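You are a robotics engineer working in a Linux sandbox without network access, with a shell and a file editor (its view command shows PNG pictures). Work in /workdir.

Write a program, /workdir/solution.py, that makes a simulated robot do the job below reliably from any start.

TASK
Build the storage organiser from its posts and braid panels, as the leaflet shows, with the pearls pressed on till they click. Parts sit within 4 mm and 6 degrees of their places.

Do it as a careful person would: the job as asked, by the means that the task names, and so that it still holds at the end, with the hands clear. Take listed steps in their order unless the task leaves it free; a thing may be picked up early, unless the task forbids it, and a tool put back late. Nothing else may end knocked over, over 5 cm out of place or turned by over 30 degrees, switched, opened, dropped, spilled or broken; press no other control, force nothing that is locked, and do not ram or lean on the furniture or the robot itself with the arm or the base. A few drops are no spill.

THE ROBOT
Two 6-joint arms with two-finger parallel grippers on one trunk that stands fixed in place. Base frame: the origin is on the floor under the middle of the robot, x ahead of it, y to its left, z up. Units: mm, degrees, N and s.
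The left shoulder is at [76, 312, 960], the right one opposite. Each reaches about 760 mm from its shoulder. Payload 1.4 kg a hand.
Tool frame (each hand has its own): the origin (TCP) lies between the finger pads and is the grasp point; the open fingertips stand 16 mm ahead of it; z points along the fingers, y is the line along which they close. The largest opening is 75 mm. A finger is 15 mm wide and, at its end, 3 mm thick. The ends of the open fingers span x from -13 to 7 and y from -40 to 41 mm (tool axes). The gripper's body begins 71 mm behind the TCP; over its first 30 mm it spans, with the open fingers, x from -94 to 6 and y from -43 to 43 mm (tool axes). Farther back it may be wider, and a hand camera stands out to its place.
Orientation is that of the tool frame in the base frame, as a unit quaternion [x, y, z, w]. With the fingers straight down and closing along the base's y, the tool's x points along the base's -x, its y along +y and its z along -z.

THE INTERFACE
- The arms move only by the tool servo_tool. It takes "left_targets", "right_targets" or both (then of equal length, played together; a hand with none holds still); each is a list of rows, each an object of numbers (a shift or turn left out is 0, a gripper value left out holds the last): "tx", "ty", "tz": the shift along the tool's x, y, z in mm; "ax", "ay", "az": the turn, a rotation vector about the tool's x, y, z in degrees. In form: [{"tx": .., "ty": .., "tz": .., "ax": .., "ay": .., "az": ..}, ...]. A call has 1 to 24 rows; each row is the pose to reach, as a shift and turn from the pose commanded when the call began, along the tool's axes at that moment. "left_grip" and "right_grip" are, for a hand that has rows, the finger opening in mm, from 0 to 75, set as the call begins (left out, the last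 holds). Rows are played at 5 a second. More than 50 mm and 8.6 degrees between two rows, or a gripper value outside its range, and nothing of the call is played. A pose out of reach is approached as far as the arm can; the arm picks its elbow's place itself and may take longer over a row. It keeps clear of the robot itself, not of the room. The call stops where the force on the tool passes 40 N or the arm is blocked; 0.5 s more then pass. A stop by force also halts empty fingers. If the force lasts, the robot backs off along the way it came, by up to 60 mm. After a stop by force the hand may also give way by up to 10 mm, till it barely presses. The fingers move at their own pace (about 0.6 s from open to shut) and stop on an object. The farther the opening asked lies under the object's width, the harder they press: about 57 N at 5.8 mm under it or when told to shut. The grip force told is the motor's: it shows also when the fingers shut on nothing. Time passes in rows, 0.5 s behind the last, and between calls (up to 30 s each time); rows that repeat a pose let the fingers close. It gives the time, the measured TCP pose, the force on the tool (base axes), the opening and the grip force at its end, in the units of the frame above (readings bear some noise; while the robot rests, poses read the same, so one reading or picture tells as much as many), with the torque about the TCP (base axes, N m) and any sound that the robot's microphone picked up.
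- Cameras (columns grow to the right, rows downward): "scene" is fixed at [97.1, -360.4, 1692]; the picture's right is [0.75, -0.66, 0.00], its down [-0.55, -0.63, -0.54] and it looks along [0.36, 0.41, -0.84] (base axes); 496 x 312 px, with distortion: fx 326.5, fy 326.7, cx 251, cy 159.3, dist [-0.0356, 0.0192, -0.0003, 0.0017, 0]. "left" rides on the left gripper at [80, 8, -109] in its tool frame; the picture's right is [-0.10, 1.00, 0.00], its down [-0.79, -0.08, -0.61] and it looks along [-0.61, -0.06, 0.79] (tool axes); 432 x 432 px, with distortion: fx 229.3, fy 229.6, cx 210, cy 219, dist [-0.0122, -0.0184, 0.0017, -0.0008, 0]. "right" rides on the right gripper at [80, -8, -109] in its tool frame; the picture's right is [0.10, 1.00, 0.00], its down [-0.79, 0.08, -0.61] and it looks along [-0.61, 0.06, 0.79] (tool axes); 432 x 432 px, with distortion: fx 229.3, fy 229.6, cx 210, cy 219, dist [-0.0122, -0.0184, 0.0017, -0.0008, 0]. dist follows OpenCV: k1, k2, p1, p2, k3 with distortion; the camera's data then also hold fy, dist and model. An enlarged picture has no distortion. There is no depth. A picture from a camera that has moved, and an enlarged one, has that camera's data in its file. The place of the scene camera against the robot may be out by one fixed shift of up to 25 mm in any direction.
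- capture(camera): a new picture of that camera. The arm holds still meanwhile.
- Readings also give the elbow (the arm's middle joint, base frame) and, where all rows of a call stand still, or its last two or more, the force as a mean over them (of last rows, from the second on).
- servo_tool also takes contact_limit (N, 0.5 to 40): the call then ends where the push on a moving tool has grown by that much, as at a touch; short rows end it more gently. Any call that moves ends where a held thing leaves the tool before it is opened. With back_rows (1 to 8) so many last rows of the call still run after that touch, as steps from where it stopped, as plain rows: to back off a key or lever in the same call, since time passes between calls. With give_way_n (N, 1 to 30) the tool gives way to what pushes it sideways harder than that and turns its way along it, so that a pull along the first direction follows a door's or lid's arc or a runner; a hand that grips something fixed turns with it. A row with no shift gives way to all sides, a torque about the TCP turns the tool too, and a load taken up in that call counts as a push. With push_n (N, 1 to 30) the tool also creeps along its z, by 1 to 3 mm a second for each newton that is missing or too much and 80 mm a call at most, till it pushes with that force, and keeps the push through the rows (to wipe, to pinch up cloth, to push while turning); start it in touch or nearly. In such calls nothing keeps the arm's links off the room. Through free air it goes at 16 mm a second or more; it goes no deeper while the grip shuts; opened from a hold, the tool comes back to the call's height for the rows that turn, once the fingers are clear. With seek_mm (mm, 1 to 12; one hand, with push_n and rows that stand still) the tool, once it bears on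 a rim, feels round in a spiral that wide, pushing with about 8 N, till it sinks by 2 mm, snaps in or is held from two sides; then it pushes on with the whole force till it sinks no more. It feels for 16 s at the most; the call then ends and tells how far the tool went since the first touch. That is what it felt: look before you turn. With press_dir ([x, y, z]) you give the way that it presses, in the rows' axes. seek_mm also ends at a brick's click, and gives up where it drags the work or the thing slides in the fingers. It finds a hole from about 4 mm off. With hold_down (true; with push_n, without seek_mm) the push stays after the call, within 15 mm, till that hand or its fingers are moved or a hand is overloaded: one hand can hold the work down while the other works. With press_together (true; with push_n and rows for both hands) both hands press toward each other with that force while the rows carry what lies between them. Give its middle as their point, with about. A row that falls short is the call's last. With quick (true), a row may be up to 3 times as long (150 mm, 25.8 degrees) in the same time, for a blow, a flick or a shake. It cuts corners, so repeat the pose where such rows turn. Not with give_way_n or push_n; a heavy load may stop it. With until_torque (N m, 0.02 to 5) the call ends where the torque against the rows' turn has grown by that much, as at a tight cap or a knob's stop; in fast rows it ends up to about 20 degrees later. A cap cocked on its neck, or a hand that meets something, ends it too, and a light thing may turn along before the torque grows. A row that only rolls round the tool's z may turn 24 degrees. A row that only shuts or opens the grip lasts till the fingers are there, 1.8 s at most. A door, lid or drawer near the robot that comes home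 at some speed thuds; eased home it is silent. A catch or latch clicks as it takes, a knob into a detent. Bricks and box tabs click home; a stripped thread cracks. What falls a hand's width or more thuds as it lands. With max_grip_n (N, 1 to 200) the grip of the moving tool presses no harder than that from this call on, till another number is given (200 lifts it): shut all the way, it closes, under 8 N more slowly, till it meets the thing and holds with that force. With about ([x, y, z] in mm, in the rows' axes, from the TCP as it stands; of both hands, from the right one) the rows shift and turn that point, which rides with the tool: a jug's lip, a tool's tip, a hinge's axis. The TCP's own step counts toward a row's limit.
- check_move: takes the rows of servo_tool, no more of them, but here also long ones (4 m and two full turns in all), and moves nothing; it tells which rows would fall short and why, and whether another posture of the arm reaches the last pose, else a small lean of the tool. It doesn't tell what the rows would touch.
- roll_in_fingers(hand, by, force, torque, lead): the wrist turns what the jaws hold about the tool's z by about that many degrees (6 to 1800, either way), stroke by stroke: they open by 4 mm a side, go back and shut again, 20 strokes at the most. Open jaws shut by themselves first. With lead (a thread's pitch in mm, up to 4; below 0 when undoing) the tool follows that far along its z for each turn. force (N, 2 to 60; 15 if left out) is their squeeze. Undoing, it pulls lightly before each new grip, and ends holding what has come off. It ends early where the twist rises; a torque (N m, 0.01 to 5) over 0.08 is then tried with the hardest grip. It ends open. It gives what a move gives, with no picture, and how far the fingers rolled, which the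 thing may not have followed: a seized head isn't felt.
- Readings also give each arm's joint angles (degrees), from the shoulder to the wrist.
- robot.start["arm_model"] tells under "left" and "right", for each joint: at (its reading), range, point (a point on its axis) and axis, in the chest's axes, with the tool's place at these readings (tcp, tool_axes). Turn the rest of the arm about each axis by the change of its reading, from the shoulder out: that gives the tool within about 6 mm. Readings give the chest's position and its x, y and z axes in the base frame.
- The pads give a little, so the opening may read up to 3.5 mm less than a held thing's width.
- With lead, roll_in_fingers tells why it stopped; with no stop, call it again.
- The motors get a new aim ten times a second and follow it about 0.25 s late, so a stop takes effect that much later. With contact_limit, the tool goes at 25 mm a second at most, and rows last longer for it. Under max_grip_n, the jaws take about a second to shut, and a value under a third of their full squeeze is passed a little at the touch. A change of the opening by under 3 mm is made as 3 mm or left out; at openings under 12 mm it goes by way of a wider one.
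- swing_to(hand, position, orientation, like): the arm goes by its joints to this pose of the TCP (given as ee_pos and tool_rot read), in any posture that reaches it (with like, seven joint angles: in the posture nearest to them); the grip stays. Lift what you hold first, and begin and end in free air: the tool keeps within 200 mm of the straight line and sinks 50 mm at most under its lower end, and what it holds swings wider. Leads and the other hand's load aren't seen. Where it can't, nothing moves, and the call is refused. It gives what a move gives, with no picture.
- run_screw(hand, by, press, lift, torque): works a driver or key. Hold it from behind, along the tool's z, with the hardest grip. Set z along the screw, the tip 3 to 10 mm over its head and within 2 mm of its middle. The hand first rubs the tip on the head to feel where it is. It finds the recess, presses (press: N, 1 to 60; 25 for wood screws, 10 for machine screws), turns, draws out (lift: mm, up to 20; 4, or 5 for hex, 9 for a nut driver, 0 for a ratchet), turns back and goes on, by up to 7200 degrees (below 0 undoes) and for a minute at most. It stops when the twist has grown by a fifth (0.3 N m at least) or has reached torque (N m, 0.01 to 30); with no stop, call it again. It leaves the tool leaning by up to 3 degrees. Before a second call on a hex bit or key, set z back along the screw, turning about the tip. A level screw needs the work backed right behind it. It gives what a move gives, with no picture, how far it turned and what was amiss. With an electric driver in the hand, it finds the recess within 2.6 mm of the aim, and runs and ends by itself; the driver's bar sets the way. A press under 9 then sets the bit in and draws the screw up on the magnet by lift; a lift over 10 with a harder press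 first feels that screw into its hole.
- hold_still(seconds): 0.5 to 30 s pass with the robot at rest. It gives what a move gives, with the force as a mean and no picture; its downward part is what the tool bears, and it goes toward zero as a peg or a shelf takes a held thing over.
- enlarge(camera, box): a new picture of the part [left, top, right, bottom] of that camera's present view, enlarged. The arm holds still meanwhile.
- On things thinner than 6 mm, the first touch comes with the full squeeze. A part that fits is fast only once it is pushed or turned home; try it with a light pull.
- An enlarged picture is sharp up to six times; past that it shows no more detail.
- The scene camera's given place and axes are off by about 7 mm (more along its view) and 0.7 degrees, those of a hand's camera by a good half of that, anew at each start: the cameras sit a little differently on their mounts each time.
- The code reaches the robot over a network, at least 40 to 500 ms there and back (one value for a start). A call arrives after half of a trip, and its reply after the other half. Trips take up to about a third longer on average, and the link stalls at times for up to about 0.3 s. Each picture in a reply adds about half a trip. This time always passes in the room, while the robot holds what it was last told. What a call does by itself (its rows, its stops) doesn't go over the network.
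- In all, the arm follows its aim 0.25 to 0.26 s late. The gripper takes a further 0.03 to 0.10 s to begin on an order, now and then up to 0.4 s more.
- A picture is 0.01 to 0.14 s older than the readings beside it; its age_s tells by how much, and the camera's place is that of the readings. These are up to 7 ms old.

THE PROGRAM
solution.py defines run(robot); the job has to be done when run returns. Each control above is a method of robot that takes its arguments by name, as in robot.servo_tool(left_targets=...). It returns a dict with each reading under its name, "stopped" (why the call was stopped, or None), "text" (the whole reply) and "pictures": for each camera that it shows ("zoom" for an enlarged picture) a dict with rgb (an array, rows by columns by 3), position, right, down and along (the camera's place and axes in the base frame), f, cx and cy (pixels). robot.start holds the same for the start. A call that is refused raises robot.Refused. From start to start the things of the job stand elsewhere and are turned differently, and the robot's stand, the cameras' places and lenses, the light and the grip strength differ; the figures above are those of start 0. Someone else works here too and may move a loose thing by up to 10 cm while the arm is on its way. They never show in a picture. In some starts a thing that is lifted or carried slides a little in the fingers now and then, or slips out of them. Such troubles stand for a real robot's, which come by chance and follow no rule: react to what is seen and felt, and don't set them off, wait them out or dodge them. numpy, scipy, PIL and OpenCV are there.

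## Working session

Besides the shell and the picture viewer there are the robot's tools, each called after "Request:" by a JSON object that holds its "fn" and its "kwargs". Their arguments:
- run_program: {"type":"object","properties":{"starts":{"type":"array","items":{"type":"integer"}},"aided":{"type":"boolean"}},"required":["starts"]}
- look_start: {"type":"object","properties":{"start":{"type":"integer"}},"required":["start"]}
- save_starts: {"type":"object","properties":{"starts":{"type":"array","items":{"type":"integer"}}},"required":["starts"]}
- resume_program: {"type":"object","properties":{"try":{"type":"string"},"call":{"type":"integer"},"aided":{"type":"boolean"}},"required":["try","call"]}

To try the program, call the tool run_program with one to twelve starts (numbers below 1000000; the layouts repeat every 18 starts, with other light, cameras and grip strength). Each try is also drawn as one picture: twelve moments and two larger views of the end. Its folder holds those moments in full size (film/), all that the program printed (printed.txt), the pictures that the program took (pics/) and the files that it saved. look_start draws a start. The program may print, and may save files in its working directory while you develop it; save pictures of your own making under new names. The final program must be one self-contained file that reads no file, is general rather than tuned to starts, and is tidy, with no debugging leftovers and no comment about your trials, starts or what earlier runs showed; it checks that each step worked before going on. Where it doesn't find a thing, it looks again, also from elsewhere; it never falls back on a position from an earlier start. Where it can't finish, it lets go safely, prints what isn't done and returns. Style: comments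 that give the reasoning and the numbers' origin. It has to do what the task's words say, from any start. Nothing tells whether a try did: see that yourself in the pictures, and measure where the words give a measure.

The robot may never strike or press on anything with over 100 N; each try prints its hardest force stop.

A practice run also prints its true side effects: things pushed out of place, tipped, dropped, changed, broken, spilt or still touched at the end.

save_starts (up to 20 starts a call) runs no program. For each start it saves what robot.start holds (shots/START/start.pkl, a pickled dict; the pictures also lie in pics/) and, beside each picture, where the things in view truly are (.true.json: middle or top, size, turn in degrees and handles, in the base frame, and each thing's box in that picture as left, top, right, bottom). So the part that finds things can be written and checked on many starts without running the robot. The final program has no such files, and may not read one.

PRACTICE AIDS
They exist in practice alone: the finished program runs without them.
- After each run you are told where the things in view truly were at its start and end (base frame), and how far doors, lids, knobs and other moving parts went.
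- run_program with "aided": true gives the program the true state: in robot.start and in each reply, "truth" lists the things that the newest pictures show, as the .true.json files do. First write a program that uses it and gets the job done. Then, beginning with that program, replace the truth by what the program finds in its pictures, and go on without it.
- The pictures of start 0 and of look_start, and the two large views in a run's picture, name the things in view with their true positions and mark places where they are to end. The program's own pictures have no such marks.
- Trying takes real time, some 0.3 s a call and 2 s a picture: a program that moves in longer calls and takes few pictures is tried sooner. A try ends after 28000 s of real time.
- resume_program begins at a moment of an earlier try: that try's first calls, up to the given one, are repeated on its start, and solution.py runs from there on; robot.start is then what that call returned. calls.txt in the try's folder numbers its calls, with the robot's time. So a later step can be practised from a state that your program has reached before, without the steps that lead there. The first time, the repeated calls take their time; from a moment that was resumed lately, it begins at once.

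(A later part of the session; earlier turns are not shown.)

```bash
cd /workdir; sed -n 283,705p src/h_job.py
```

```text
                self.ease_out(arm, reached)
                arm.fingers(0, max_grip_n=200)
            arm.line(raised(arm, reached, 25), 8)
            if grasp.skew and not part.stand:
                arm.fingers(0, max_grip_n=200)
        self.trace("took", None, [], part.kind, arm.width, six_of(inv(tool) @ reached))
        if arm.held and arm.width < 2:
            raise Trouble("the %s slipped from the fingers" % part.kind)
        if abs(arm.width - grasp.width + 1) > 3.5:
            if arm.held:
                arm.line(reached, 8)
                arm.held = None
                self.loose.append(part)
            arm.fingers(grasp.opening)
            arm.line(backed(reached, APPROACH), 10)
            raise Trouble("the fingers did not get the %s" % part.kind)
        part.stand = None

    def ease_out(self, arm, start):
        """A part that is held askew swings round as it leaves its stand, and for that moment it is loose.

        So the hand creeps past that height: the part then sinks no farther than onto the stand's top.
        """
        heights = np.r_[4, 8, np.arange(10.5, 21, 0.6)]
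        try:
            arm.follow([arm.joints_at(shifted(start, height * EZ)) for height in heights], rest=3)
        except Trouble:
            pass      # the swing may end the call; the width of the grip tells how things stand
        self.trace("eased", None, [], arm.width, six_of(inv(start) @ arm.pose), arm.reply["stopped"])

    def release(self, arm, spare=16):
        # Rows are relative, so their small errors add up; the next journey begins with a swing.
        part, arm.held, arm.in_step = arm.held, None, False
        part.pose = arm.pose @ arm.grasp
        arm.fingers(min(75, arm.width + spare))
        return part

    def landmarks(self):
        return [self.base] + [place.part for place in self.steps[0] if place.part]

    def base_fit(self, pictures, others, frame, sigma):
        """A fit of the base, which lies at frame within sigma, and of its posts, which have some play."""
        fit = Fit(pictures, others).tie(self.base, sigma, frame)
        for place in self.steps[0]:
            if place.part:
                quarters = round(yaw_of(inv(self.base.pose) @ place.part.pose) / 90)
                fit.tie(place.part, [0.4, 0.4, 0.2, 1, 1, 3], place.frame @ flat(0, 0, 0, 90 * quarters), to=self.base)
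        return fit

    def find_base(self, pictures):
        """Makes sure where the base is; it is loose, and may have been shoved or moved."""
        before, others = on_board(self.base.pose), self.built()
        for reach, step, turns in ((8, 2, (0, -3, 3)), (112, 4, range(-32, 33, 4))):
            matches, marks = [], self.landmarks()[:1 if reach > 50 else None]
            for yaw in turns:
                self.move_base(before @ flat(0, 0, 0, yaw))
                shift, score = best_shift(pictures[:3], marks, grid(reach, step), step, others)
                matches.append((score, shifted(self.base.pose, shift)))
            self.move_base(max(matches, key=lambda match: match[0])[1])
            fit = self.base_fit(pictures, others, self.base.pose, [9, 9, 0.2, 0.1, 0.1, 5]).tie_hands(1.5, 0.3)
            share, count = fit.solve((4, 2.5, 1.5, 1)).borne_out(self.landmarks())
            self.trace("find base", pictures[:3], self.landmarks(), share, count, six_of(inv(before) @ self.base.pose))
            if share > 0.6 and count > 60:
                return True
        self.move_base(before)
        return False

    def inspect(self, arm, point, size, reach, watched=False, needed=8):
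        """Measures the held part against the base and its posts, all in the same pictures.

        The base is then put where this posture sees it. If watched, the other hand looks too.
        A small reach (mm) means that this has just been done, and only refines it.
        Returns the share of the edges of base and posts that the pictures bear out.
        """
        pictures = [a.look(point, size) for a in (arm, self.other(arm))[:1 + watched]]
        hands, part, before = [picture.hand for picture in pictures], arm.held, self.base.pose
        landmarks, others, slack = self.landmarks(), self.built() + hands, min(1, reach / 6)
        if part:
            part.pose = hands[0].pose @ arm.grasp
            others.append(part)
        shift = best_shift(pictures[:1], landmarks, across_sight(pictures[0], point, reach, 1), 1, others)[0]
        self.move_base(shifted(before, shift))
        fit = self.base_fit(pictures, others, on_board(before) if slack == 1 else before,
                            slack * np.array([4, 4, 1.2, 0.25, 0.25, 1]) * max(1, reach / 9))
        if watched:
            fit.tie(hands[1], [3, 3, 2, 0.3, 0.3, 0.3], shown=False)
            shift = best_shift(pictures[1:], landmarks, across_sight(pictures[1], point, 10, 1), 1, others)[0]
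            hands[1].pose = shifted(hands[1].pose, -shift)
        if part:
            fit.solve((2, 1.2))
            far = find_held(arm, pictures, reach, others)
            tie_held(fit, arm, hands[0], 4 if far else slack)
        fit.solve((2, 1.3, 0.8, 0.6))
        share, count = fit.borne_out(landmarks)
        self.trace("inspect", pictures, fit.shown, "%.2f %d" % (share, count), "%.2f %d" % fit.support.get(part, (0, 0)), six_of(inv(before) @ self.base.pose), six_of(inv(arm.grasp) @ inv(hands[0].pose) @ part.pose) if part else "")
        if count < needed or needed and share < 0.5 or part and fit.support[part][0] < 0.5:
            self.move_base(before)
            if reach < 15:
                return self.inspect(arm, point, 300, 16, watched, needed)
            raise Trouble("the base or the held part is not as expected")
        if part:
            arm.grasp = inv(hands[0].pose) @ part.pose
        for place in self.places[len(self.steps[0]):]:
            if place.part:
                place.part.pose = self.base.pose @ place.frame
        return share

    def watch(self, arm, target, depth):
        """One camera tells little along its line of sight, so the other hand's looks across that line.

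        It leaves the working hand room to come down by depth.
        """
        other, tools = self.other(arm), [shifted(arm.pose, -share * depth * EZ) for share in (0, 0.5, 1)]
        sight = target - apply(arm.pose, self.calibration.mount[arm.side][:3, 3])
        obstacles = Obstacles(self.bodies() + [Body(shape, tools[0]) for shape in HAND_BOXES[1:]])
        self.go(other, viewpoint(other, target, unit(np.cross(EZ, sight)), obstacles, list(map(arm.joints_at, tools))),
                75, make_way=False)

    def drag(self, arm, hole, goal):
        """Slides the base to goal by the gripped post, which stands in a hole."""
        start, grip = self.base.pose, inv(self.base.pose) @ arm.pose
        shift = goal[:3, 3] - start[:3, 3]
        # The base slides at about 5 N, which the soft joints must be led by.
        lead = arm.bias(hole, 3 * unit(shift) - 1.5 * EZ)
        path = arm.straight(arm.pose, goal @ grip, 5)
        for first in range(0, len(path), 4):
            leg = path[first:first + 4]
            arm.play([joints + lead for joints in leg] + [leg[-1] + lead])
            lead = np.clip(lead + 0.5 * (leg[-1] - arm.joints), -12, 12)
        arm.play([arm.joints + share * (arm.command - arm.joints) for share in (0.6, 0.3, 0, 0)])
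        moved = arm.pose @ inv(grip)
        self.move_base(on_board(moved))

    # ---- posts

    def post_goals(self, places):
        def goals(grasp):
            # Pressing down shoves the foot away from under the wrist, so that side's corner goes first.
            wrist = apply(inv(grasp.held), WRIST)[:2]
            for place, yaw, signs in itertools.product(places, range(0, 360, 90), CORNERS):
                if (wrist * signs).max() < 25:
                    hole = self.base.pose @ place.frame @ flat(0, 0, 0, yaw)
                    poses = [leaned(hole, signs, POST_AIM, 0, POST_LEAN), hole, shifted(hole, 35 * EZ)]
                    yield (place, yaw, signs), [p @ inv(grasp.held) for p in poses], 2 * places.index(place)
        return goals

    def insert_post(self, arm, place, yaw, signs):
        """Neither tenon nor hole is chamfered, and the play is 1 mm, so the post goes in corner first."""
        corner = np.r_[TENON * np.array(signs), -TENON_LENGTH]

        def hole():
            return self.base.pose @ place.frame @ flat(0, 0, 0, yaw)

        def tool(inside, depth, lean):
            return leaned(hole(), signs, inside, depth, lean) @ inv(arm.grasp)

        def tip():
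            return apply(arm.grasp, [corner])

        def where():
            return (TENON - apply(inv(hole()) @ arm.pose, tip()[0]) * (*signs, 1)) - TENON * EZ

        def depth():
            return where()[2]

        def lower(to):
            arm.play([arm.command + arm.dip(hole()[:3, 3], to - depth())] * 3)

        def wrist_push(sideways, down):
            return arm.bias(hole()[:3, 3], hole()[:3, :3] @ (*(sideways * np.array(signs)), -down)) * WRIST_ONLY

        self.go(arm, tool(POST_AIM, -16, POST_LEAN))
        steep, watched = np.hypot(*apply(inv(arm.grasp), WRIST)[:2]) > 100, False
        for attempt in range(4):
            if (steep or attempt) and not watched:
                self.watch(arm, apply(hole(), 10 * EZ), 30)
                watched = True
            for gap, size, reach in ((7, 220, 7), (4, 70, 2))[attempt == 2:]:
                arm.poise(tool(POST_AIM, 0, POST_LEAN), tip(), gap, 2.5)
                self.inspect(arm, apply(hole(), 8 * EZ), size, reach, watched)
            if np.abs(arm.misses(tool(POST_AIM, 0, POST_LEAN), tip())[0, :2]).max() > 1:
                arm.poise(tool(POST_AIM, 0, POST_LEAN), tip(), 3, 1)
            log = [where()]  #D
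            # The corner dips in without bearing on the rim, where friction would hold it.
            lower(1.9)
            log += [where(), arm.force[2]]  #D
            if depth() < 1.2:
                lower(1.9)
                log += [where()]  #D
            # The soft wrist draws it into the hole's corner, and keeps it there while the post is set upright.
            push = wrist_push(1.5, 1.7)
            arm.play([np.where(WRIST_ONLY, arm.joints + share * push, arm.command) for share in (0.5, 1, 1)])
            log += ["side", where()]  #D
            lower(4.5)
            log += ["down", where(), arm.force[2]]  #D
            if depth() > 1.5:
                push = wrist_push(1, 1.7)
                arm.play([arm.joints_at(tool(0, 4.5 + 2.5 * t, POST_LEAN * (1 - t))) + push
                          for t in (0.15, 0.3, 0.45, 0.6, 0.8, 1, 1)])
                log += ["up", where()]  #D
            if depth() > 3.5:
                push = wrist_push(0, 4)
                arm.play([arm.joints_at(tool(0, d, 0)) + push for d in (9, 12, 15, 15.5, 15.5)])
                log += ["home", where(), arm.force[2]]  #D
            self.trace("post", None, [], apply(inv(arm.grasp), WRIST)[:2] * signs, *log)
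            if depth() > 9.5:
                return self.fitted(arm, place, yaw, watched)
            arm.line(shifted(arm.pose, (12 + depth()) * EZ), 6)
        raise Trouble("the post does not go into its hole")

    def fitted(self, arm, place, yaw, watched=False):
        """Lets go of a part that is home, and draws the hand away. A post is looked at first."""
        part, frame = arm.held, place.frame @ flat(0, 0, 0, yaw)
        arm.relax()
        if place in self.steps[0]:
            self.inspect(arm, apply(self.base.pose @ frame, 30 * EZ), 200, 3, watched, needed=0)
            error = six_of(inv(self.base.pose @ frame) @ part.pose)
            self.trace("seated", None, [], error)
            if np.abs(error[:3]).max() > 3.5 or np.abs(error[3:]).max() > 8:
                raise Trouble("the %s does not sit in its place" % part.kind)
        self.release(arm)
        part.pose, place.part = self.base.pose @ frame, part
        arm.line(backed(arm.pose, APPROACH), 12)

    # ---- panels

    def post_near(self, point):
        return min((place.part for place in self.steps[0] if place.part),
                   key=lambda post: np.linalg.norm(post.pose[:3, 3] - point))

    def mouth(self, place):
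        """Where a panel's foot meets the grooves of its two posts, which have some play."""
        frame, ends = self.base.pose @ place.frame, []
        for sign in (-1, 1):
            post = self.post_near(apply(frame, (0, sign * PITCH / 2, 0))).pose
            inward = min(np.r_[post[:3, :2].T, -post[:3, :2].T], key=lambda axis: sign * axis @ frame[:3, 1])
            ends.append(apply(post, POST_HEIGHT * EZ) + (CORE + 1) * inward)
        along = ends[1] - ends[0]
        return flat(*np.mean(ends, 0), np.degrees(np.arctan2(-along[0], along[1])))

    def panel_goals(self, places):
        def goals(grasp):
            for place, yaw in itertools.product(places, (0, 180)):
                tool = self.base.pose @ place.frame @ flat(0, 0, 0, yaw) @ inv(grasp.held)
                tools = [shifted(tool, height * EZ) for height in (0, 40, POST_HEIGHT + 22)]
                yield (place, yaw), tools, 40 * places.index(place)
        return goals

    def insert_panel(self, arm, place, yaw):
        """The grooves catch a panel from about 1.5 mm off, so it is set over them to 0.6 mm."""
        ends = np.array([(0, -PANEL_HALF, 0), (0, PANEL_HALF, 0)])

        def tool(height):
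            return shifted(self.mouth(place), height * EZ) @ flat(0, 0, 0, yaw) @ inv(arm.grasp)

        def heights():
            return apply(inv(self.mouth(place)) @ arm.pose @ arm.grasp, ends)[:, 2]

        def look(reach, height=8, size=150):
            return self.inspect(arm, apply(self.mouth(place), height * EZ), size, reach, watched=True)

        # It is first looked at well over the posts, in case it has slid down in the fingers.
        self.go(arm, raised(arm, tool(22), 13))
        self.watch(arm, self.mouth(place)[:3, 3], 100)
        if look(9, 30, 190) < 0.7:      # a good fit has 0.8; with less, the base may have been turned
            self.find_base([hand.look() for hand in self.arms])
            look(9, 30, 190)
        if min(arm.room(tool(height)) for height in (8, -POST_HEIGHT)) < -1.5:
            raise Trouble("as it sits in the fingers, the %s does not reach its place" % place.kind)
        for _ in range(6):
            arm.poise(tool(0), apply(arm.grasp, ends), 6, 1)
            look(3)
            if np.abs(arm.misses(tool(0), apply(arm.grasp, ends))[:, :2]).max() > 0.6:
                arm.poise(tool(0), apply(arm.grasp, ends), 6, 0.6)
            miss = arm.misses(tool(0), apply(arm.grasp, ends))  #D
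            arm.play([arm.command + arm.dip(self.mouth(place)[:3, 3], heights().min() + 3.5)] * 3)
            h1 = heights()  #D
            if heights().max() < -0.5:
                arm.line(tool(-8), 2, rest=1)
                h2 = heights()  #D
                look(3)
                self.trace("panel", None, [], miss[:, :2].ravel(), h1, h2, heights())
                if heights().max() < -4:
                    break
            self.trace("panel failed", None, [], miss[:, :2].ravel(), h1)
            arm.line(shifted(arm.pose, (14 - heights().min()) * EZ), 5)
        else:
            raise Trouble("the %s does not go into its grooves" % place.kind)
        arm.line(tool(-POST_HEIGHT - 1.5), 7, rest=2)
        self.trace("panel home", None, [], heights(), arm.force)
        if heights().max() > 3 - POST_HEIGHT:
            look(9, -25, 190)
            arm.line(tool(-POST_HEIGHT - 3), 7, rest=2)
        if heights().max() > 8 - POST_HEIGHT:
            raise Trouble("the %s sticks in its grooves" % place.kind)
        self.fitted(arm, place, yaw)

    def passing_goals(self, giver, shape, places):
        """A flat part that is not held by its top, or is out of its place's reach, is passed to the other hand."""
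        taker, obstacles, takings = self.other(giver), Obstacles(self.bodies()), []
        for (*hold, cost), tilt in itertools.product(face_holds(np.eye(4), shape, (0, 2)), range(-31, 54, 14)):
            taking = Grasp(*hold, tilt, 0, 0, cost)
            taking.opening = 36
            # From a hold that leads nowhere, such as the divider's foot, the part can still be passed back.
            cost = choose_goal(taker, taking, self.panel_goals(places), obstacles)
            taking.cost += cost if taking.goal else 100 + abs(tilt - 18) / 3
            takings.append(taking)
        takings.sort(key=lambda taking: taking.cost)

        def goals(grasp):
            found = ((meeting(giver, grasp, taker, taking, obstacles), taking) for taking in takings)
            for tool, taking in itertools.islice((pair for pair in found if pair[0] is not None), 1 + len(giver.failed_at)):
                yield (tool, taking), [tool], taking.cost
        return goals

    def hand_over(self, giver, tool, taking):
        taker, part = self.other(giver), giver.held
        self.go(giver, tool)
        tool = giver.pose @ giver.grasp @ taking.tool
        self.go(taker, backed(tool, 80), taking.opening, make_way=False)
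        taker.line(tool, 12, rest=2)
        reached = taker.pose
        self.trace("meet", None, [], six_of(inv(tool) @ taker.pose))
        taker.fingers(0, max_grip_n=200)
        self.trace("passed", None, [], giver.width, taker.width, six_of(inv(reached) @ taker.pose))
        if abs(taker.width - 5) > 3.5:
            taker.fingers(taking.opening)
            taker.line(backed(tool, 80), 15)
            raise Trouble("the %s hand did not get the %s" % (taker.name, part.kind))
        taker.held, taker.grasp = self.release(giver, 14), pose((inv(reached) @ tool)[:3, 3] * (1, 0, 1)) @ taking.held
        self.carrying = taker, taking, self.insert_panel
        giver.line(backed(giver.pose, 80), 15)
        part.moves += 1
        if not taking.goal:
            self.rethink()

    # ---- pearls

    def pearl_goals(self, places):
        def goals(grasp):
            # A steep hand would have to press with its soft wrist.
            if -grasp.held[2, 2] > np.cos(np.radians(38)):
                for place, yaw in itertools.product(places, range(0, 360, 30)):
                    tool = self.base.pose @ place.frame @ flat(0, 0, 0, yaw) @ inv(grasp.held)
                    lever = tool[:2, :3] @ WRIST
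                    yield (place, yaw), [tool, shifted(tool, 30 * EZ)], np.hypot(*lever) / 10 + 3 * places.index(place)
        return goals

    def press_pearl(self, arm, place, yaw):
        """The socket finds the stud from about 2.5 mm off, and clicks on under 10 to 20 N."""
        post = self.post_near(apply(self.base.pose, place.frame[:3, 3]))

        def seat(height):
            return apply(post.pose, (POST_HEIGHT + height) * EZ)

        def tool(height):
            return flat(*seat(height), yaw_of(self.base.pose) + yaw) @ inv(arm.grasp)

        def height():
            return apply(inv(post.pose) @ arm.pose, arm.grasp[:3, 3])[2] - POST_HEIGHT

        self.go(arm, tool(25))
        self.inspect(arm, seat(10), 200, 8)
        arm.heard = ""
        for attempt in range(6):
            if attempt == 1:
                self.watch(arm, seat(10), 30)
                self.inspect(arm, seat(15), 160, 8, watched=True)
            arm.poise(tool(STUD_HEIGHT), [arm.grasp[:3, 3]], 5, 1.5)
            self.inspect(arm, seat(10), 90, 2.5, watched=attempt > 0)
            if np.abs(arm.misses(tool(STUD_HEIGHT), [arm.grasp[:3, 3]])[0, :2]).max() > 0.9:
                arm.poise(tool(STUD_HEIGHT), [arm.grasp[:3, 3]], 5, 0.9)
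            self.trace("pearl over", None, [], arm.misses(tool(STUD_HEIGHT), [arm.grasp[:3, 3]])[0], height())
            arm.play([arm.command + arm.dip(seat(0), height() - 4.5)] * 3)
            arm.line(tool(0), 2, rest=1)
            self.trace("pearl down", None, [], height(), arm.force)
            for force in (9, 15, 21, 28, 36) if height() < 4 else ():
                # The wrist is led by a little less, as its friction helps it hold.
                arm.play([arm.joints_at(tool(0)) + arm.bias(seat(0), -force * EZ) * (1, 1, 1, 0.8, 0.8, 0.8)] * 4)
                self.trace("press", None, [], force, height(), arm.force, arm.heard)
                if "snap" in arm.heard:
                    arm.play([arm.joints_at(tool(0))] * 3)
                    return self.fitted(arm, place, yaw)
            arm.line(tool(22), 5)
        raise Trouble("the pearl does not click on")

    # ---- setting parts aside

    def free_spots(self, arm, part):
        """A few places on the board with room round them, at a handy distance from an arm's shoulder, and their costs."""
        spots = apply(self.board.pose, grid(135, 15, second_reach=405))
        room = Obstacles(self.bodies(part, self.board) + self.way()).distances(spots + 5 * EZ)
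        cost = (np.abs(np.hypot(*(spots[:, :2] - arm.shoulder[:2]).T) - 380) / 10
                + np.maximum(75 - room, 0) / 2 + np.maximum(320 - spots[:, 0], 0) / 4)
        cost[room < 27] = np.inf
        chosen = []
        while len(chosen) < 7 and cost.min() < np.inf:
            chosen.append((spots[cost.argmin()], cost.min()))
            cost[np.linalg.norm(spots - chosen[-1][0], axis=1) < 55] = np.inf
        return chosen

    def standing_goals(self, arm, part):
        """A pearl rights itself from a lean of 30 degrees; up to 14 are used."""
        spots = self.free_spots(arm, part)

        def goals(grasp):
            closing = grasp.held[1, :3]
            for lean in (0, 7, -7, 14, -14):
                frame = pose(COLLAR_RADIUS * np.sin(np.radians(abs(lean))) * EZ, turn(lean * closing))
                if abs(closing[2]) < 0.2 and (frame @ inv(grasp.held))[2, 2] < -0.55:
                    for (spot, cost), yaw in itertools.product(spots, range(0, 360, 30)):
                        rest = flat(*spot, yaw)
                        tool = rest @ frame @ inv(grasp.held)
                        yield (rest @ frame, rest), [tool, backed(tool, 35)], cost + abs(lean)
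        return goals

    def handy_goals(self, arm, part):
        """The part rests as it did, but nearer. If it lies, then so that a hand that leans back can take it."""
        obstacles, middle, rests = Obstacles(self.bodies(part)), apply(part.home, part.shape.centre), []
        things = Obstacles(self.bodies(part, self.board) + self.way())
        start = shifted(part.home, (np.abs(part.home[2, :3]) @ part.shape.half) * EZ - middle)
        # If it has been put in a handy spot already, then it is its place that this arm cannot reach.
        relay = part.moves and lean_of(start) < 30 and np.linalg.norm((middle - arm.shoulder)[:2]) < 460
```

```bash
cd /workdir; cat src/b_parts.py; cat tmp/lg.sh; cat exp/main.py
```

```text
# ---------------------------------------------------------------- the kit
# Sizes were measured in enlarged pictures of the parts.

BOARD_Z = 749.0                  # top of the black work board; the table is 9 mm lower
TABLE_Z = 740.0
BASE_Z = 765.0                   # top of the base
PITCH = 100.0                    # between neighbouring holes of the base
HOLE = 6.3                       # half width of a hole
TENON, TENON_LENGTH = 5.8, 12.0  # half width and length of a post's foot
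POST_HEIGHT = 66.0               # from its shoulder to its top
CORE, LUG, GROOVE = 6.0, 11.0, 3.9
STUD_RADIUS, STUD_HEIGHT = 2.95, 8.5
BALL_RADIUS, BALL_Z = 12.0, 18.3
COLLAR_RADIUS, COLLAR_HEIGHT = 11.1, 11.0
PANEL_HALF, PANEL_THICK, PANEL_HEIGHT, STILE = 43.0, 3.0, 62.0, 5.0
LEAF_Y, LEAF_HALF = 18.5, 6.2    # a leaf's middle from the panel's, and half its height
DIVIDER_HEIGHT, HANDLE_WIDTH, HANDLE_Z = 108.0, 70.0, 88.0
CORNERS = [(1, 1), (-1, 1), (-1, -1), (1, -1)]


class Shape:
    """Convex solids for hiding and collisions, and the edges that a camera can see."""

    def __init__(self, solids, segments, step, curved=None):
        self.solids, self.curved, self.leaves = solids, curved, np.zeros((0, 3))
        self.straight = lines(segments, step) if segments else np.zeros((0, 7))
        corners = np.vstack([solid.corners for solid in solids] or [np.zeros((1, 3))])
        self.centre, self.half = (corners.max(0) + corners.min(0)) / 2, np.ptp(corners, axis=0) / 2
        self.height = 2 * self.half[2]
        self.bounds = box(*np.c_[corners.min(0), corners.max(0)].ravel())

    def skin(self):
        """Points all over the bounding box, about 11 mm apart."""
        cells = np.stack(np.meshgrid(*[np.linspace(-1, 1, int(h / 5.5) + 2) for h in self.half]), -1)
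        return self.centre + self.half * cells[np.abs(cells).max(-1) == 1]

    def edges(self, eye):
        rows = self.straight
        for solid in self.solids:
            rows = rows[~solid.hides(eye, rows[:, :3], -0.35)]
        return np.r_[rows, self.curved(eye)] if self.curved else rows


def circle(centre, axis, radius, count):
    u = unit(np.cross(axis, EX if abs(axis[0]) < 0.9 else EY))
    v = np.cross(axis, u)
    angle = np.linspace(0, 2 * np.pi, count, endpoint=False)[:, None]
    out = np.cos(angle) * u + np.sin(angle) * v
    return np.c_[centre + radius * out, np.cross(axis, out), np.zeros(count)]


def flanks(eye, radius, z0, z1, count):
    """The two outlines of an upright cylinder."""
    spread = np.arccos(min(1.0, radius / max(np.hypot(*eye[:2]), 1e-6)))
    angles = np.arctan2(eye[1], eye[0]) + np.array([-spread, spread])
    return np.array([(radius * np.cos(a), radius * np.sin(a), z, 0, 0, 1, 0)
                     for a in angles for z in np.linspace(z0, z1, count)])


def prism(radius, z0, z1):
    return Solid(np.r_[circle(z0 * EZ, EZ, radius, 12), circle(z1 * EZ, EZ, radius, 12)][:, :3])


def stud_edges(eye):
    rim = circle((POST_HEIGHT + STUD_HEIGHT) * EZ, EZ, STUD_RADIUS - 1.3, 12)
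    foot = circle(POST_HEIGHT * EZ, EZ, STUD_RADIUS, 16)
    return np.r_[flanks(eye, STUD_RADIUS, POST_HEIGHT + 1, POST_HEIGHT + 6, 5),
                 rim[rim[:, :2] @ eye[:2] < 0], foot[foot[:, :2] @ eye[:2] > 0]]


def post_shape(stud):
    """A square core with a lug at each corner; the origin is at the shoulder over the tenon."""
    top = POST_HEIGHT
    solids = [box(-CORE, CORE, -CORE, CORE, 0, top),
              box(-TENON, TENON, -TENON, TENON, -TENON_LENGTH, 0)]
    segments = ring(square(0, 0, -TENON_LENGTH, TENON))
    outer, inner = LUG - 0.2, GROOVE + 0.2    # the lugs' edges are slightly rounded
    for sx, sy in CORNERS:
        solids.append(box(sx * GROOVE, sx * LUG, sy * GROOVE, sy * LUG, 0, top))
        outline = [(sx * x, sy * y) for x, y in
                   [(CORE, inner), (outer, inner), (outer, outer), (inner, outer), (inner, CORE)]]
        segments += [((x, y, 1), (x, y, top - 1)) for x, y in outline[1:4]]
        for z in (0.2, top - 0.2):
            segments += [((*a, z), (*b, z)) for a, b in zip(outline, outline[1:])] * 2
        segments += [((sx * TENON, sy * TENON, -TENON_LENGTH), (sx * TENON, sy * TENON, 0))] * 2
    for axis in (turn((0, 0, 90 * k)) for k in range(4)):
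        segments.append((axis @ (CORE - 0.2, -GROOVE, top - 0.2), axis @ (CORE - 0.2, GROOVE, top - 0.2)))
    if stud:
        solids.append(prism(STUD_RADIUS, top, top + STUD_HEIGHT - 0.7))
    return Shape(solids, segments, 3.5, stud_edges if stud else None)


def pearl_edges(eye):
    """The ball's outline, the collar's flanks and rims, and the socket's mouth."""
    centre = BALL_Z * EZ
    reach = np.linalg.norm(eye - centre)
    toward = (eye - centre) / reach
    ball = circle(centre + toward * BALL_RADIUS ** 2 / reach, toward,
                  BALL_RADIUS * np.sqrt(1 - (BALL_RADIUS / reach) ** 2), 56)
    ball = ball[~COLLAR.hides(eye, ball[:, :3], 0.5) & (ball[:, 2] > COLLAR_HEIGHT + 1)]
    rows = [flanks(eye, COLLAR_RADIUS, 1.5, COLLAR_HEIGHT - 1.5, 7)]
    for z, facing in ((0.2, eye[2] < 0), (COLLAR_HEIGHT - 0.2, eye[2] > COLLAR_HEIGHT)):
        rim = circle(z * EZ, EZ, COLLAR_RADIUS - 0.15, 40)
        rows.append(rim[facing | (((eye[:2] - rim[:, :2]) * rim[:, :2]).sum(1) > 0)])
    if eye[2] < -0.25 * reach:
        rows.append(circle(0 * EZ, EZ, 4.1, 16))
    rows = np.vstack(rows)
    sight = rows[:, :3] - eye
    along = np.clip((sight @ (centre - eye)) / (sight ** 2).sum(1), 0, 1)
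    clear = np.linalg.norm(eye + along[:, None] * sight - centre, axis=1) > BALL_RADIUS + 0.2
    return np.r_[ball, rows[clear]]


def plate_shape(xs, ys, half_x, half_y, thick):
    """A drilled plate; the origin is the middle of its top, which is lighter than its holes."""
    holes = [edge for x in xs for y in ys for edge in ring(square(x, y, 0, HOLE), -1)]
    return Shape([box(-half_x, half_x, -half_y, half_y, -thick, 0)], holes, 2.0)


def block_shape(half_x, half_y, height):
    low, high = ([(half_x * sx, half_y * sy, z) for sx, sy in CORNERS] for z in (0, height))
    return Shape([box(-half_x, half_x, -half_y, half_y, 0, height)], ring(low) + ring(high) + list(zip(low, high)), 4.0)


def panel_shape():
    """Rope between two wooden stiles; the origin is the middle of the foot, x the face's normal.

    The rows of rope look alike, so it is the stiles' ends and the two leaves that tell the height.
    """
    t, w, h = PANEL_THICK, PANEL_HALF, PANEL_HEIGHT
    segments = [((x, y - 2, z), (x, y + 2, z)) for x in (-t, t) for y in (-20, 20) for z in (0, h)]
    for outer, inner in ((w, w - STILE), (-w, STILE - w)):
        segments += [((x, y, 0), (x, y, h)) for x in (-t, t) for y in (outer, inner)]
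        for z in (0, h):
            corners = np.array([(-t, inner, z), (-t, outer, z), (t, outer, z), (t, inner, z)])
            for a, b in zip(corners, corners[1:]):
                segments += [(a + share * (b - a), b - share * (b - a)) for share in (0, 0.1, 0.25)]
    leaves = []
    for face, y, up in itertools.product((-1, 1), (-LEAF_Y, LEAF_Y), (-1, 1)):
        z = h / 2 + up * LEAF_HALF
        segments += [((face * t, y - half, z), (face * t, y + half, z), face * up) for half in (4, 7)]
        leaves += [(face * t, y + along, h / 2 + up * above) for along, above in
                   [(-9, 1), (9, 1), (-5, 4), (5, 4), (0, 5), (0, 2)]]
    shape = Shape([box(-t, t, -w, w, 0, h)], segments, 4.0)
    shape.leaves = np.array(leaves)
    return shape


def divider_shape():
    """A board of a panel's size with a handle on top."""
    def slab(outline):
        return Solid([(x, y, z) for x in (-PANEL_THICK, PANEL_THICK) for y, z in outline])

    def mirrored(half):
        return half + [(-y, z) for y, z in half[::-1]]

    foot = [(PANEL_HALF, 0), (PANEL_HALF, PANEL_HEIGHT), (35, 68)]
    handle = [(35, 96), (31.5, 104.5), (23, DIVIDER_HEIGHT)]
    slot = [(15, 78), (22, 81), (25, 88), (22, 95), (15, 98)]
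    solids = [slab(mirrored(foot)), slab(mirrored([(35, 68), (35, 78)])), slab(mirrored([(34, 98)] + handle[1:]))]
    solids += [box(-PANEL_THICK, PANEL_THICK, sign * 25, sign * 35, 78, 98) for sign in (-1, 1)]
    segments = [edge for x in (-PANEL_THICK, PANEL_THICK) for outline in (foot + handle, slot)
                for edge in ring([(x, y, z) for y, z in mirrored(outline)])]
    segments += [((-PANEL_THICK, y, z), (PANEL_THICK, y, z)) for y, z in mirrored(foot[:2])]
    return Shape(solids, segments, 4.0)


COLLAR = prism(COLLAR_RADIUS, 0, COLLAR_HEIGHT)
PEARL = Shape([COLLAR, Solid(np.vstack([circle((BALL_Z + BALL_RADIUS * np.sin(a)) * EZ, EZ,
                                               BALL_RADIUS * np.cos(a), 8)[:, :3]
                                        for a in np.radians([-35, 0, 35, 70])]))],
              [], 0, pearl_edges)
LIGHT_POST, DARK_POST = post_shape(True), post_shape(False)
BASE = plate_shape((-PITCH / 2, PITCH / 2), (-PITCH, 0, PITCH), 70.5, 120.5, 16)
BLOCK = plate_shape((-35, 35), (-60, 0, 60), 55, 80, 13)
STAND = block_shape(10, 51.5, 14.5)
BOARD = Shape([box(-160, 160, -440, 440, TABLE_Z - BOARD_Z, 0)],
              ring([(160 * sx, 440 * sy, 0) for sx, sy in CORNERS]), 12)
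LEAFLET = Shape([box(0, 15, -210, 210, 0, 297)], ring([(0, -210, 0), (0, 210, 0), (0, 210, 297), (0, -210, 297)]), 12)
PANEL, DIVIDER = panel_shape(), divider_shape()
FLAT = (PANEL, DIVIDER)
LEAF_PATCH = np.array(list(itertools.product((-5, 5), (-34, 34), (21, 41))))      # a panel's leaves, with 3 mm to spare
SHAPES = {"light post": LIGHT_POST, "dark post": DARK_POST, "red panel": PANEL,
          "green panel": PANEL, "divider": DIVIDER, "pearl": PEARL}


#!/bin/bash
# compact log view: lg.sh run start from to
awk -v a=${3:-0} -v b=${4:-99999} '{n=($1=="!")?$2:$1} n+0>=a && n+0<=b && $1!="=="' runs/$1_start$2/log.txt | tr -s ' ' | sed 's/\[ /[/g; s/np.float64//g' | cut -c1-${W:-190}
RESUME=None
LIMIT=1300; MOST_SETBACKS=9
def run(robot):
    job=restore(Counted(robot),RESUME) if RESUME else Job(Counted(robot))
    step=Job.step
    def logged(self):
        if not any(a.held for a in self.arms):
            save(self)
            if COUNT[0]>LIMIT: raise Stuck('limit')
        step(self)
    Job.step=logged
    try: job.build(); save(job); print('done; setbacks',job.setbacks,COUNT[0],round(time.process_time()))
    except Stuck as e: print('STUCK',e,COUNT[0],job.setbacks,len(job.built())); P('STUCK',e)
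    if COUNT[0]<=LIMIT: job.withdraw()
    import resource
    P('END',[pl.kind for pl in job.places if not pl.part],resource.getrusage(0).ru_maxrss>>10,'MB')
```

```bash
cd /workdir; W=200 tmp/lg.sh 040 79 470 640
```

```text
 470 inspect 0.93 819 0.82 174 [-0.4 0.7 1.1 -0.1 0.1 0.2] [0. -0.5 1.9 -1.7 0.5 0. ]
 470 panel [0.2 0.2 0.1 0.2] [-3.6 -3.7] [-8.8 -8.6] [-7. -9.4]
 471 panel home [-65.9 -66.5] [-0.9 1. 10.3]
 474 PLAN green panel [356. -385. 781.] 1 right insert_panel cost 5 tilt 18 skew 0 [0. 100.] 6
 481 refind 0.73 162 [-1.9 0.8 -0.2 -0.2 1.2 1.1]
 484 took green panel 5.5 [0.5 -1.4 0.5 0.3 -0.1 0.1]
 492 inspect 0.89 1350 0.78 229 [-0.1 0. -0.7 -0. -0.2 0.3] [0.4 -0.2 -0.5 -0.4 0.1 0.6]
 495 inspect 0.93 810 0.85 248 [0.3 -0.9 -0.2 -0. -0. -0.5] [-0. 0.3 0.4 -0. 0.1 0. ]
 503 inspect 0.93 721 0.83 197 [0.2 0.3 1.6 0. -0.1 0.1] [-0. -0.1 -0.1 -0. 0. 0.1]
 503 panel [0.1 0. 0.1 0.1] [-4.4 -4. ] [-9.5 -9.3] [-11.4 -11.2]
 504 panel home [-67.3 -67.4] [0.3 1.2 3.7]
 507 PLAN green panel [421. -259. 781.] 1 right insert_panel cost 1 tilt 17 skew 0 [0. -100.] 6
 513 refind 0.82 184 [-1.2 -0.5 -4.3 -0.5 1.6 0.1]
 516 took green panel 5.5 [0.2 1.7 1.5 -0.3 -0.1 0.4]
 523 inspect 0.88 1001 0.80 219 [-1. -0.3 -1. -0.4 0.2 0.3] [-0.3 0.1 3.3 0.4 0.1 0.4]
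 526 inspect 0.88 785 0.72 197 [0.7 -1.1 -0.4 0.1 -0.1 -0.1] [-0. -0. 0.3 0.2 -0.1 0. ]
 532 inspect 0.93 747 0.81 185 [-0.1 -0.3 -0.1 0. -0.1 -0.1] [-0.1 -0.2 -0.1 -0.1 -0. 0.2]
 532 panel [-0. 0. 0. 0.4] [-2.8 -3.6] [-8. -8.6] [-7.9 -8.8]
 533 panel home [-62.9 -64. ] [-2.1 -0.3 15.2]
 535 inspect 0.69 756 0.69 68 [-2. 0.1 0.4 -0.9 1.1 0. ] [0.8 1.6 2.7 0.7 -0.7 1. ]
 539 PLAN divider [486. -384. 802.] 0 right insert_panel cost 0 tilt 18 skew 0 [0. 0.] 6
 545 refind 0.77 178 [0.5 -0.5 0.5 -0.1 -0.6 -0.7]
 548 took divider 5.3 [0.7 -0.6 -0. -0.1 0. -0.1]
 558 inspect 0.56 983 0.68 180 [2.3 1.7 3.2 0.8 -0.7 -0.5] [2.7 -2.1 5.4 -1. -1.1 2.4]
 560 find base 0.6 1344 [-0.2 0.8 0. 0. 0.1 0.1]
 562 inspect 0.60 974 0.65 182 [-0.2 -0.8 -1.7 -0. 0. 0.2] [-2.7 1. -7.5 0.9 1.1 -2.2]
 565 inspect 0.65 765 0.83 188 [-0.5 -0.3 1.6 0.1 -0.3 -0.1] [0. 0.4 1. 0.2 -0. -0. ]
 571 inspect 0.66 695 0.74 182 [0.6 -0.1 1.7 0.1 -0.2 0. ] [-0.1 0.6 1.7 -0.3 0. 0. ]
 571 panel [0.5 0.4 0.5 0.1] [-3.9 -3.4] [-8.4 -8.3] [-8.3 -8.6]
 572 panel home [-63.3 -64. ] [-1.4 0.4 9.3]
 575 PLAN pearl [435. 356. 764.] 0 left press_pearl cost 31 tilt 10 skew 0 [50. 100.] 23
 577 refind 0.98 99 [-4.8 1.1 1.5 0.2 0.1 -1.4]
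 580 took pearl 21.9 [0.7 -0.3 0.9 0.5 0.1 0. ]
 586 inspect 0.63 198 0.93 56 [5. -1.5 -1.2 -0.3 0.3 0.2] [2.4 1.2 -1.8 0.9 0.5 0. ]
 588 inspect 0.94 150 0.88 51 [0.2 1.3 0.7 0. -0. 0.1] [0.5 0.2 -0.6 -0. 0.2 -0. ]
 590 pearl over [-0.1 1. -0.1] 12.8
 592 pearl down 4.88 [2.8 -2.1 10.9]
 597 inspect 0.70 281 0.96 100 [-0.2 -1. -0.7 -0.1 0.1 0. ] [-0.8 -0.1 1. 0.7 -0.2 0. ]
 600 inspect 0.89 202 0.91 94 [-0.2 0.9 0.1 0. 0. 0.1] [-0.6 -0.1 0.6 -0.1 0.2 0. ]
 601 pearl over [-0.1 -0.2 -0.1] 13.95
 603 pearl down 1.96 [3.4 -2. 3.7]
 604 press 9 0.2 [-0.5 -0.6 9.9] 
 ! 605 servo_tool ['heard: snap']
 605 press 15 -1.57 [1.2 -1.6 14.2] snap
 609 PLAN pearl [312. 146. 764.] 0 left press_pearl cost 35 tilt 10 skew 0 [-50. 100.] 23
 617 refind 0.97 78 [0.5 -1.5 1. 0.1 0. -2.7]
 620 took pearl 22.3 [0.4 -0.7 1.3 0.2 0.2 -0. ]
 624 inspect 0.51 368 0.97 59 [1.9 -4.3 -4.6 0.1 -0.1 -0. ] [-0.1 0.1 -0.8 -0.3 -0.2 0. ]
 626 inspect 0.62 147 0.97 58 [2.5 -0.1 -0.1 -0. -0.1 -0.3] [-0.2 0.2 0.4 0.1 0.2 0. ]
 627 pearl over [-0.6 0.9 -0.1] 13.85
 629 pearl down 9.46 [0. 0.1 24.3]
 633 inspect 0.62 559 0.94 105 [-7.4 2.7 6.4 -0.1 -0. 0.1] [-0.7 -0.2 0.6 -0.9 1.1 0. ]
 636 inspect 0.84 332 0.98 109 [2. 2.1 -0.1 -0. -0.1 0.5] [-0.1 0.1 0.3 -0.3 -0.2 -0. ]
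 637 pearl over [0.6 -0.2 -0.1] 12.99
 639 pearl down 1.02 [0.6 -0.6 3.8]
 640 press 9 0.16 [3.1 -1.2 9.5] 
```

```bash
cd /workdir; cat src/e_arm.py; ls runs/040_start79 | head -30; ls runs/040_start79/film
```

```text
# ---------------------------------------------------------------- moving
# The joints stick and slip, in jumps of up to half a degree, so small corrections do not work.
# A pose is reached well only by a run-up that turns every joint the same way each time.

RUN_UP = np.array([0.7, -1.5, -1.2, 2.5, 2.5, 2.5])      # degrees; raises the hand by about 20 mm
RUN_UP_LAG = np.array([-0.07, 0.25, 0.13, -0.68, -0.36, -0.5])    # command minus reading after it
FRICTION = np.array([0.08, 0.3, 0.2, 0.55, 0.42, 0.5])   # degrees that a turning joint trails by
STIFFNESS = np.array([430.0, 430, 300, 10, 10, 10])      # N m per radian, from pressing on the table
WRIST_ONLY = np.array([0, 0, 0, 1, 1, 1])


class Trouble(Exception):
    """A step did not work; the job looks round again and goes on from what it finds."""


class Arm:
    """One arm with its hand and camera. Poses that come in and go out are true poses."""

    def __init__(self, robot, calibration, side):
        self.robot, self.calibration, self.side = robot, calibration, side
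        self.name = "left" if side > 0 else "right"
        self.lens = [robot.start["pictures"][self.name][key] for key in ("f", "cx", "cy")]
        self.shoulder = JOINT_POINTS[0] + 300 * side * EY
        self.lag, self.heard = RUN_UP_LAG.copy(), ""
        self.held = self.grasp = None        # the part in the fingers, and its pose in the tool's frame
        self.failed_at = []                  # poses of the tool at which steps have failed
        self.note(robot.start)
        self.command, self.in_step = self.joints, False
        self.home = pose((330, 400 * side, 995), tool_axes(0, 14))     # before its shoulder, out of the way

    def note(self, reply):
        self.reply = reply
        rot = Rotation.from_quat(reply[self.name + "_tool_rot"]).as_matrix()
        self.joints = joints_for(self.side, pose(reply[self.name + "_ee_pos"], rot))
        self.width = reply[self.name + "_width"]
        self.force = np.array(reply[self.name + "_ft_force"])
        self.heard += str(reply.get("heard") or "")

    @property
    def pose(self):
        return self.pose_at(self.joints)

    def pose_at(self, joints):
        return self.calibration.errors[self.side].true(joints)

    def joints_at(self, tool):
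        return self.calibration.errors[self.side].joints(tool)

    def joint_room(self, joints):
        """Degrees left to the nearest limit; so count a nearly straight elbow, a locked wrist and the trunk."""
        room = np.minimum(joints - RANGE[:, 0], RANGE[:, 1] - joints)
        room[3] = min(room[3], WRIST_STOP - abs(joints[3] + self.calibration.errors[self.side].values[3]))
        room = min(room.min(), 3 * room.min(), (joints[2] - 26) / 2, room[4] - 8)
        return min(room, trunk_gap(joints) / 2) if room > -4 else room

    def room(self, tool):
        return self.joint_room(self.joints_at(tool))

    def outline(self, tool, points):
        """Points that ride with the tool, and the wrist's motor, in the room."""
        return np.r_[apply(tool, points), motor_points(self.side, tool)]

    def row(self, start, end):
        return six_of(inv(chain(self.side, start)[0]) @ chain(self.side, end)[0])

    def cut(self, start, end):
        """A move of the joints in steps as short as the servo asks for."""
        for count in itertools.count(1):
            leg = np.linspace(start, end, count + 1)
            if all(np.linalg.norm(row[:3]) < 44 and np.linalg.norm(row[3:]) < 7.5 for row in map(self.row, leg, leg[1:])):
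                return list(leg[1:])

    def play(self, commands, grip=None, **options):
        """Plays joint commands as rows of the servo."""
        path = [joints for start, end in zip([self.command, *commands], commands) for joints in self.cut(start, end)]
        if grip is not None:
            options[self.name + "_grip"] = float(grip)
        while path:
            # Far from a call's start, a small turn would show as a large step between two rows.
            rows = list(itertools.takewhile(lambda row: np.linalg.norm(row[3:]) < 80,
                                            (self.row(self.command, joints) for joints in path[:24])))
            targets = [dict(zip(("tx", "ty", "tz", "ax", "ay", "az"), row.tolist())) for row in rows]
            self.note(self.robot.servo_tool(**{self.name + "_targets": targets}, **options))
            self.command, path = path[len(rows) - 1], path[len(rows):]
            if self.reply["stopped"] or "out of reach" in self.reply["text"]:
                self.command, self.in_step = self.joints, False
                raise Trouble("the %s arm did not get there: %s" % (self.name, self.reply["stopped"] or "out of reach"))

    def swing(self, joints):
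        """A move in free air. Unlike rows it is absolute, so the command is known again after it."""
        read = chain(self.side, joints)[0]
        self.note(self.robot.swing_to(hand=self.name, position=read[:3, 3].tolist(),
                                      orientation=Rotation.from_matrix(read[:3, :3]).as_quat().tolist()))
        self.command, self.in_step = joints, not self.reply["stopped"]

    def follow(self, path, rest=0, **options):
        """Goes through joint readings; each command leads by the joint's friction."""
        if min(map(self.joint_room, path)) < min(-4, self.joint_room(self.joints) - 1):
            raise Trouble("the way is out of the %s arm's reach" % self.name)
        steps = np.diff([self.joints, *path], axis=0)
        commands = [joints + FRICTION * np.clip(step / 0.1, -1, 1) for joints, step in zip(path, steps)]
        self.play(commands + commands[-1:] * rest, **options)

    def straight(self, start, end, step):
        change = turn_of(end[:3, :3] @ start[:3, :3].T)
        count = int(max(np.linalg.norm(end[:3, 3] - start[:3, 3]) / step, np.linalg.norm(change) / 5)) + 1
        return [self.joints_at(pose(start[:3, 3] + t * (end[:3, 3] - start[:3, 3]), turn(t * change) @ start[:3, :3]))
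                for t in np.linspace(0, 1, count + 1)[1:]]

    def line(self, tool, step=15.0, **options):
        self.follow(self.straight(self.pose, tool, step), **options)

    def confirm(self, tool):
        """The wrist is so soft that it gives way to an obstacle long before the robot stops."""
        if np.linalg.norm(self.pose[:3, 3] - tool[:3, 3]) > 13:
            raise Trouble("something holds the %s hand back" % self.name)

    def fingers(self, opening, **options):
        self.play([self.command] * 5, grip=opening, **options)

    def relax(self):
        """Takes the strain off the wrist, so that the hand stays put when it lets go."""
        self.play([np.where(WRIST_ONLY, self.joints, self.command)] * 2)

    def slopes(self, point):
        """How a point of the room that rides with the tool moves, in mm per degree of each joint."""
        tool, axes, points = chain(self.side, self.joints)
        back = self.pose @ inv(tool)
        return np.radians(np.cross(axes @ back[:3, :3].T, point - apply(back, points))).T

    def bias(self, point, force):
        """What to add to the joints' commands for the tool to push with force (N) at a point."""
        return np.degrees(np.degrees(self.slopes(point)).T @ force / 1000 / STIFFNESS)

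    def dip(self, point, depth):
        """The turn of the shoulder that lowers a point. While it alone turns, nothing else slips."""
        return np.eye(6)[1] * depth / -self.slopes(point)[2, 1]

    def misses(self, contact, points):
        """How far points of the tool would land from their places at contact after a dip."""
        now, goal = apply(self.pose, points), apply(contact, points)
        landing = self.joints + self.dip(now[0], now[0, 2] - goal[0, 2])
        return apply(self.pose_at(landing), points) - goal

    def poise(self, contact, points, gap, within):
        """Stops gap over contact, such that a dip takes the points there within so many mm."""
        for tried in range(7):
            goal = self.joints_at(contact) - self.dip(apply(contact, points[0]), gap)
            self.play([goal + self.lag + RUN_UP * share for share in (1, 1, 1, 0.67, 0.33, 0, 0)])
            self.lag = 0.5 * self.lag + 0.5 * np.clip(self.command - self.joints, -1.5, 1.5)
            miss = np.abs(self.misses(contact, points)[:, :2]).max()
            if miss < within * (1 + 0.15 * tried):
                break
        return miss

    def look(self, point=None, size=None, frame=None):
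        """A picture; with point and size (mm), or a frame (pixels), an enlarged one of that spot."""
        if point is not None:
            focal, *centre = self.lens
            x, y, z = apply(inv(self.pose @ self.calibration.mount[self.side]), point)
            half = int(np.clip(focal * size / 2 / z * (1 + (x * x + y * y) / z ** 2 / 2), 36, 215))
            u, v = np.clip(centre + focal * np.array([x, y]) / z, half, 431 - half)
            frame = [int(u) - half, int(v) - half, int(u) + half, int(v) + half]
        if frame:
            raw = self.robot.enlarge(camera=self.name, box=frame)["pictures"]["zoom"]
        else:
            raw = self.robot.capture(camera=self.name)["pictures"][self.name]
        picture = Picture(raw)
        picture.side, picture.hand = self.side, Body(hand_shape(self.width), np.eye(4))
        return self.calibration.place(picture)


calls.txt
d0105a.jpg
d0118a.jpg
d0130a.jpg
d0130b.jpg
d0133a.jpg
d0133b.jpg
d0142a.jpg
d0142b.jpg
d0151a.jpg
d0159a.jpg
d0161a.jpg
d0168a.jpg
d0175a.jpg
d0183a.jpg
d0185a.jpg
d0193a.jpg
d0200a.jpg
d0206a.jpg
d0208a.jpg
d0215a.jpg
d0222a.jpg
d0230a.jpg
d0232a.jpg
d0240a.jpg
d0247a.jpg
d0256a.jpg
d0258a.jpg
d0285a.jpg
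d0285b.jpg
00_0s.png
01_44s.png
02_134s.png
03_213s.png
04_330s.png
05_509s.png
06_811s.png
07_1002s.png
08_1238s.png
09_1530s.png
10_1989s.png
11_2404s.png
```

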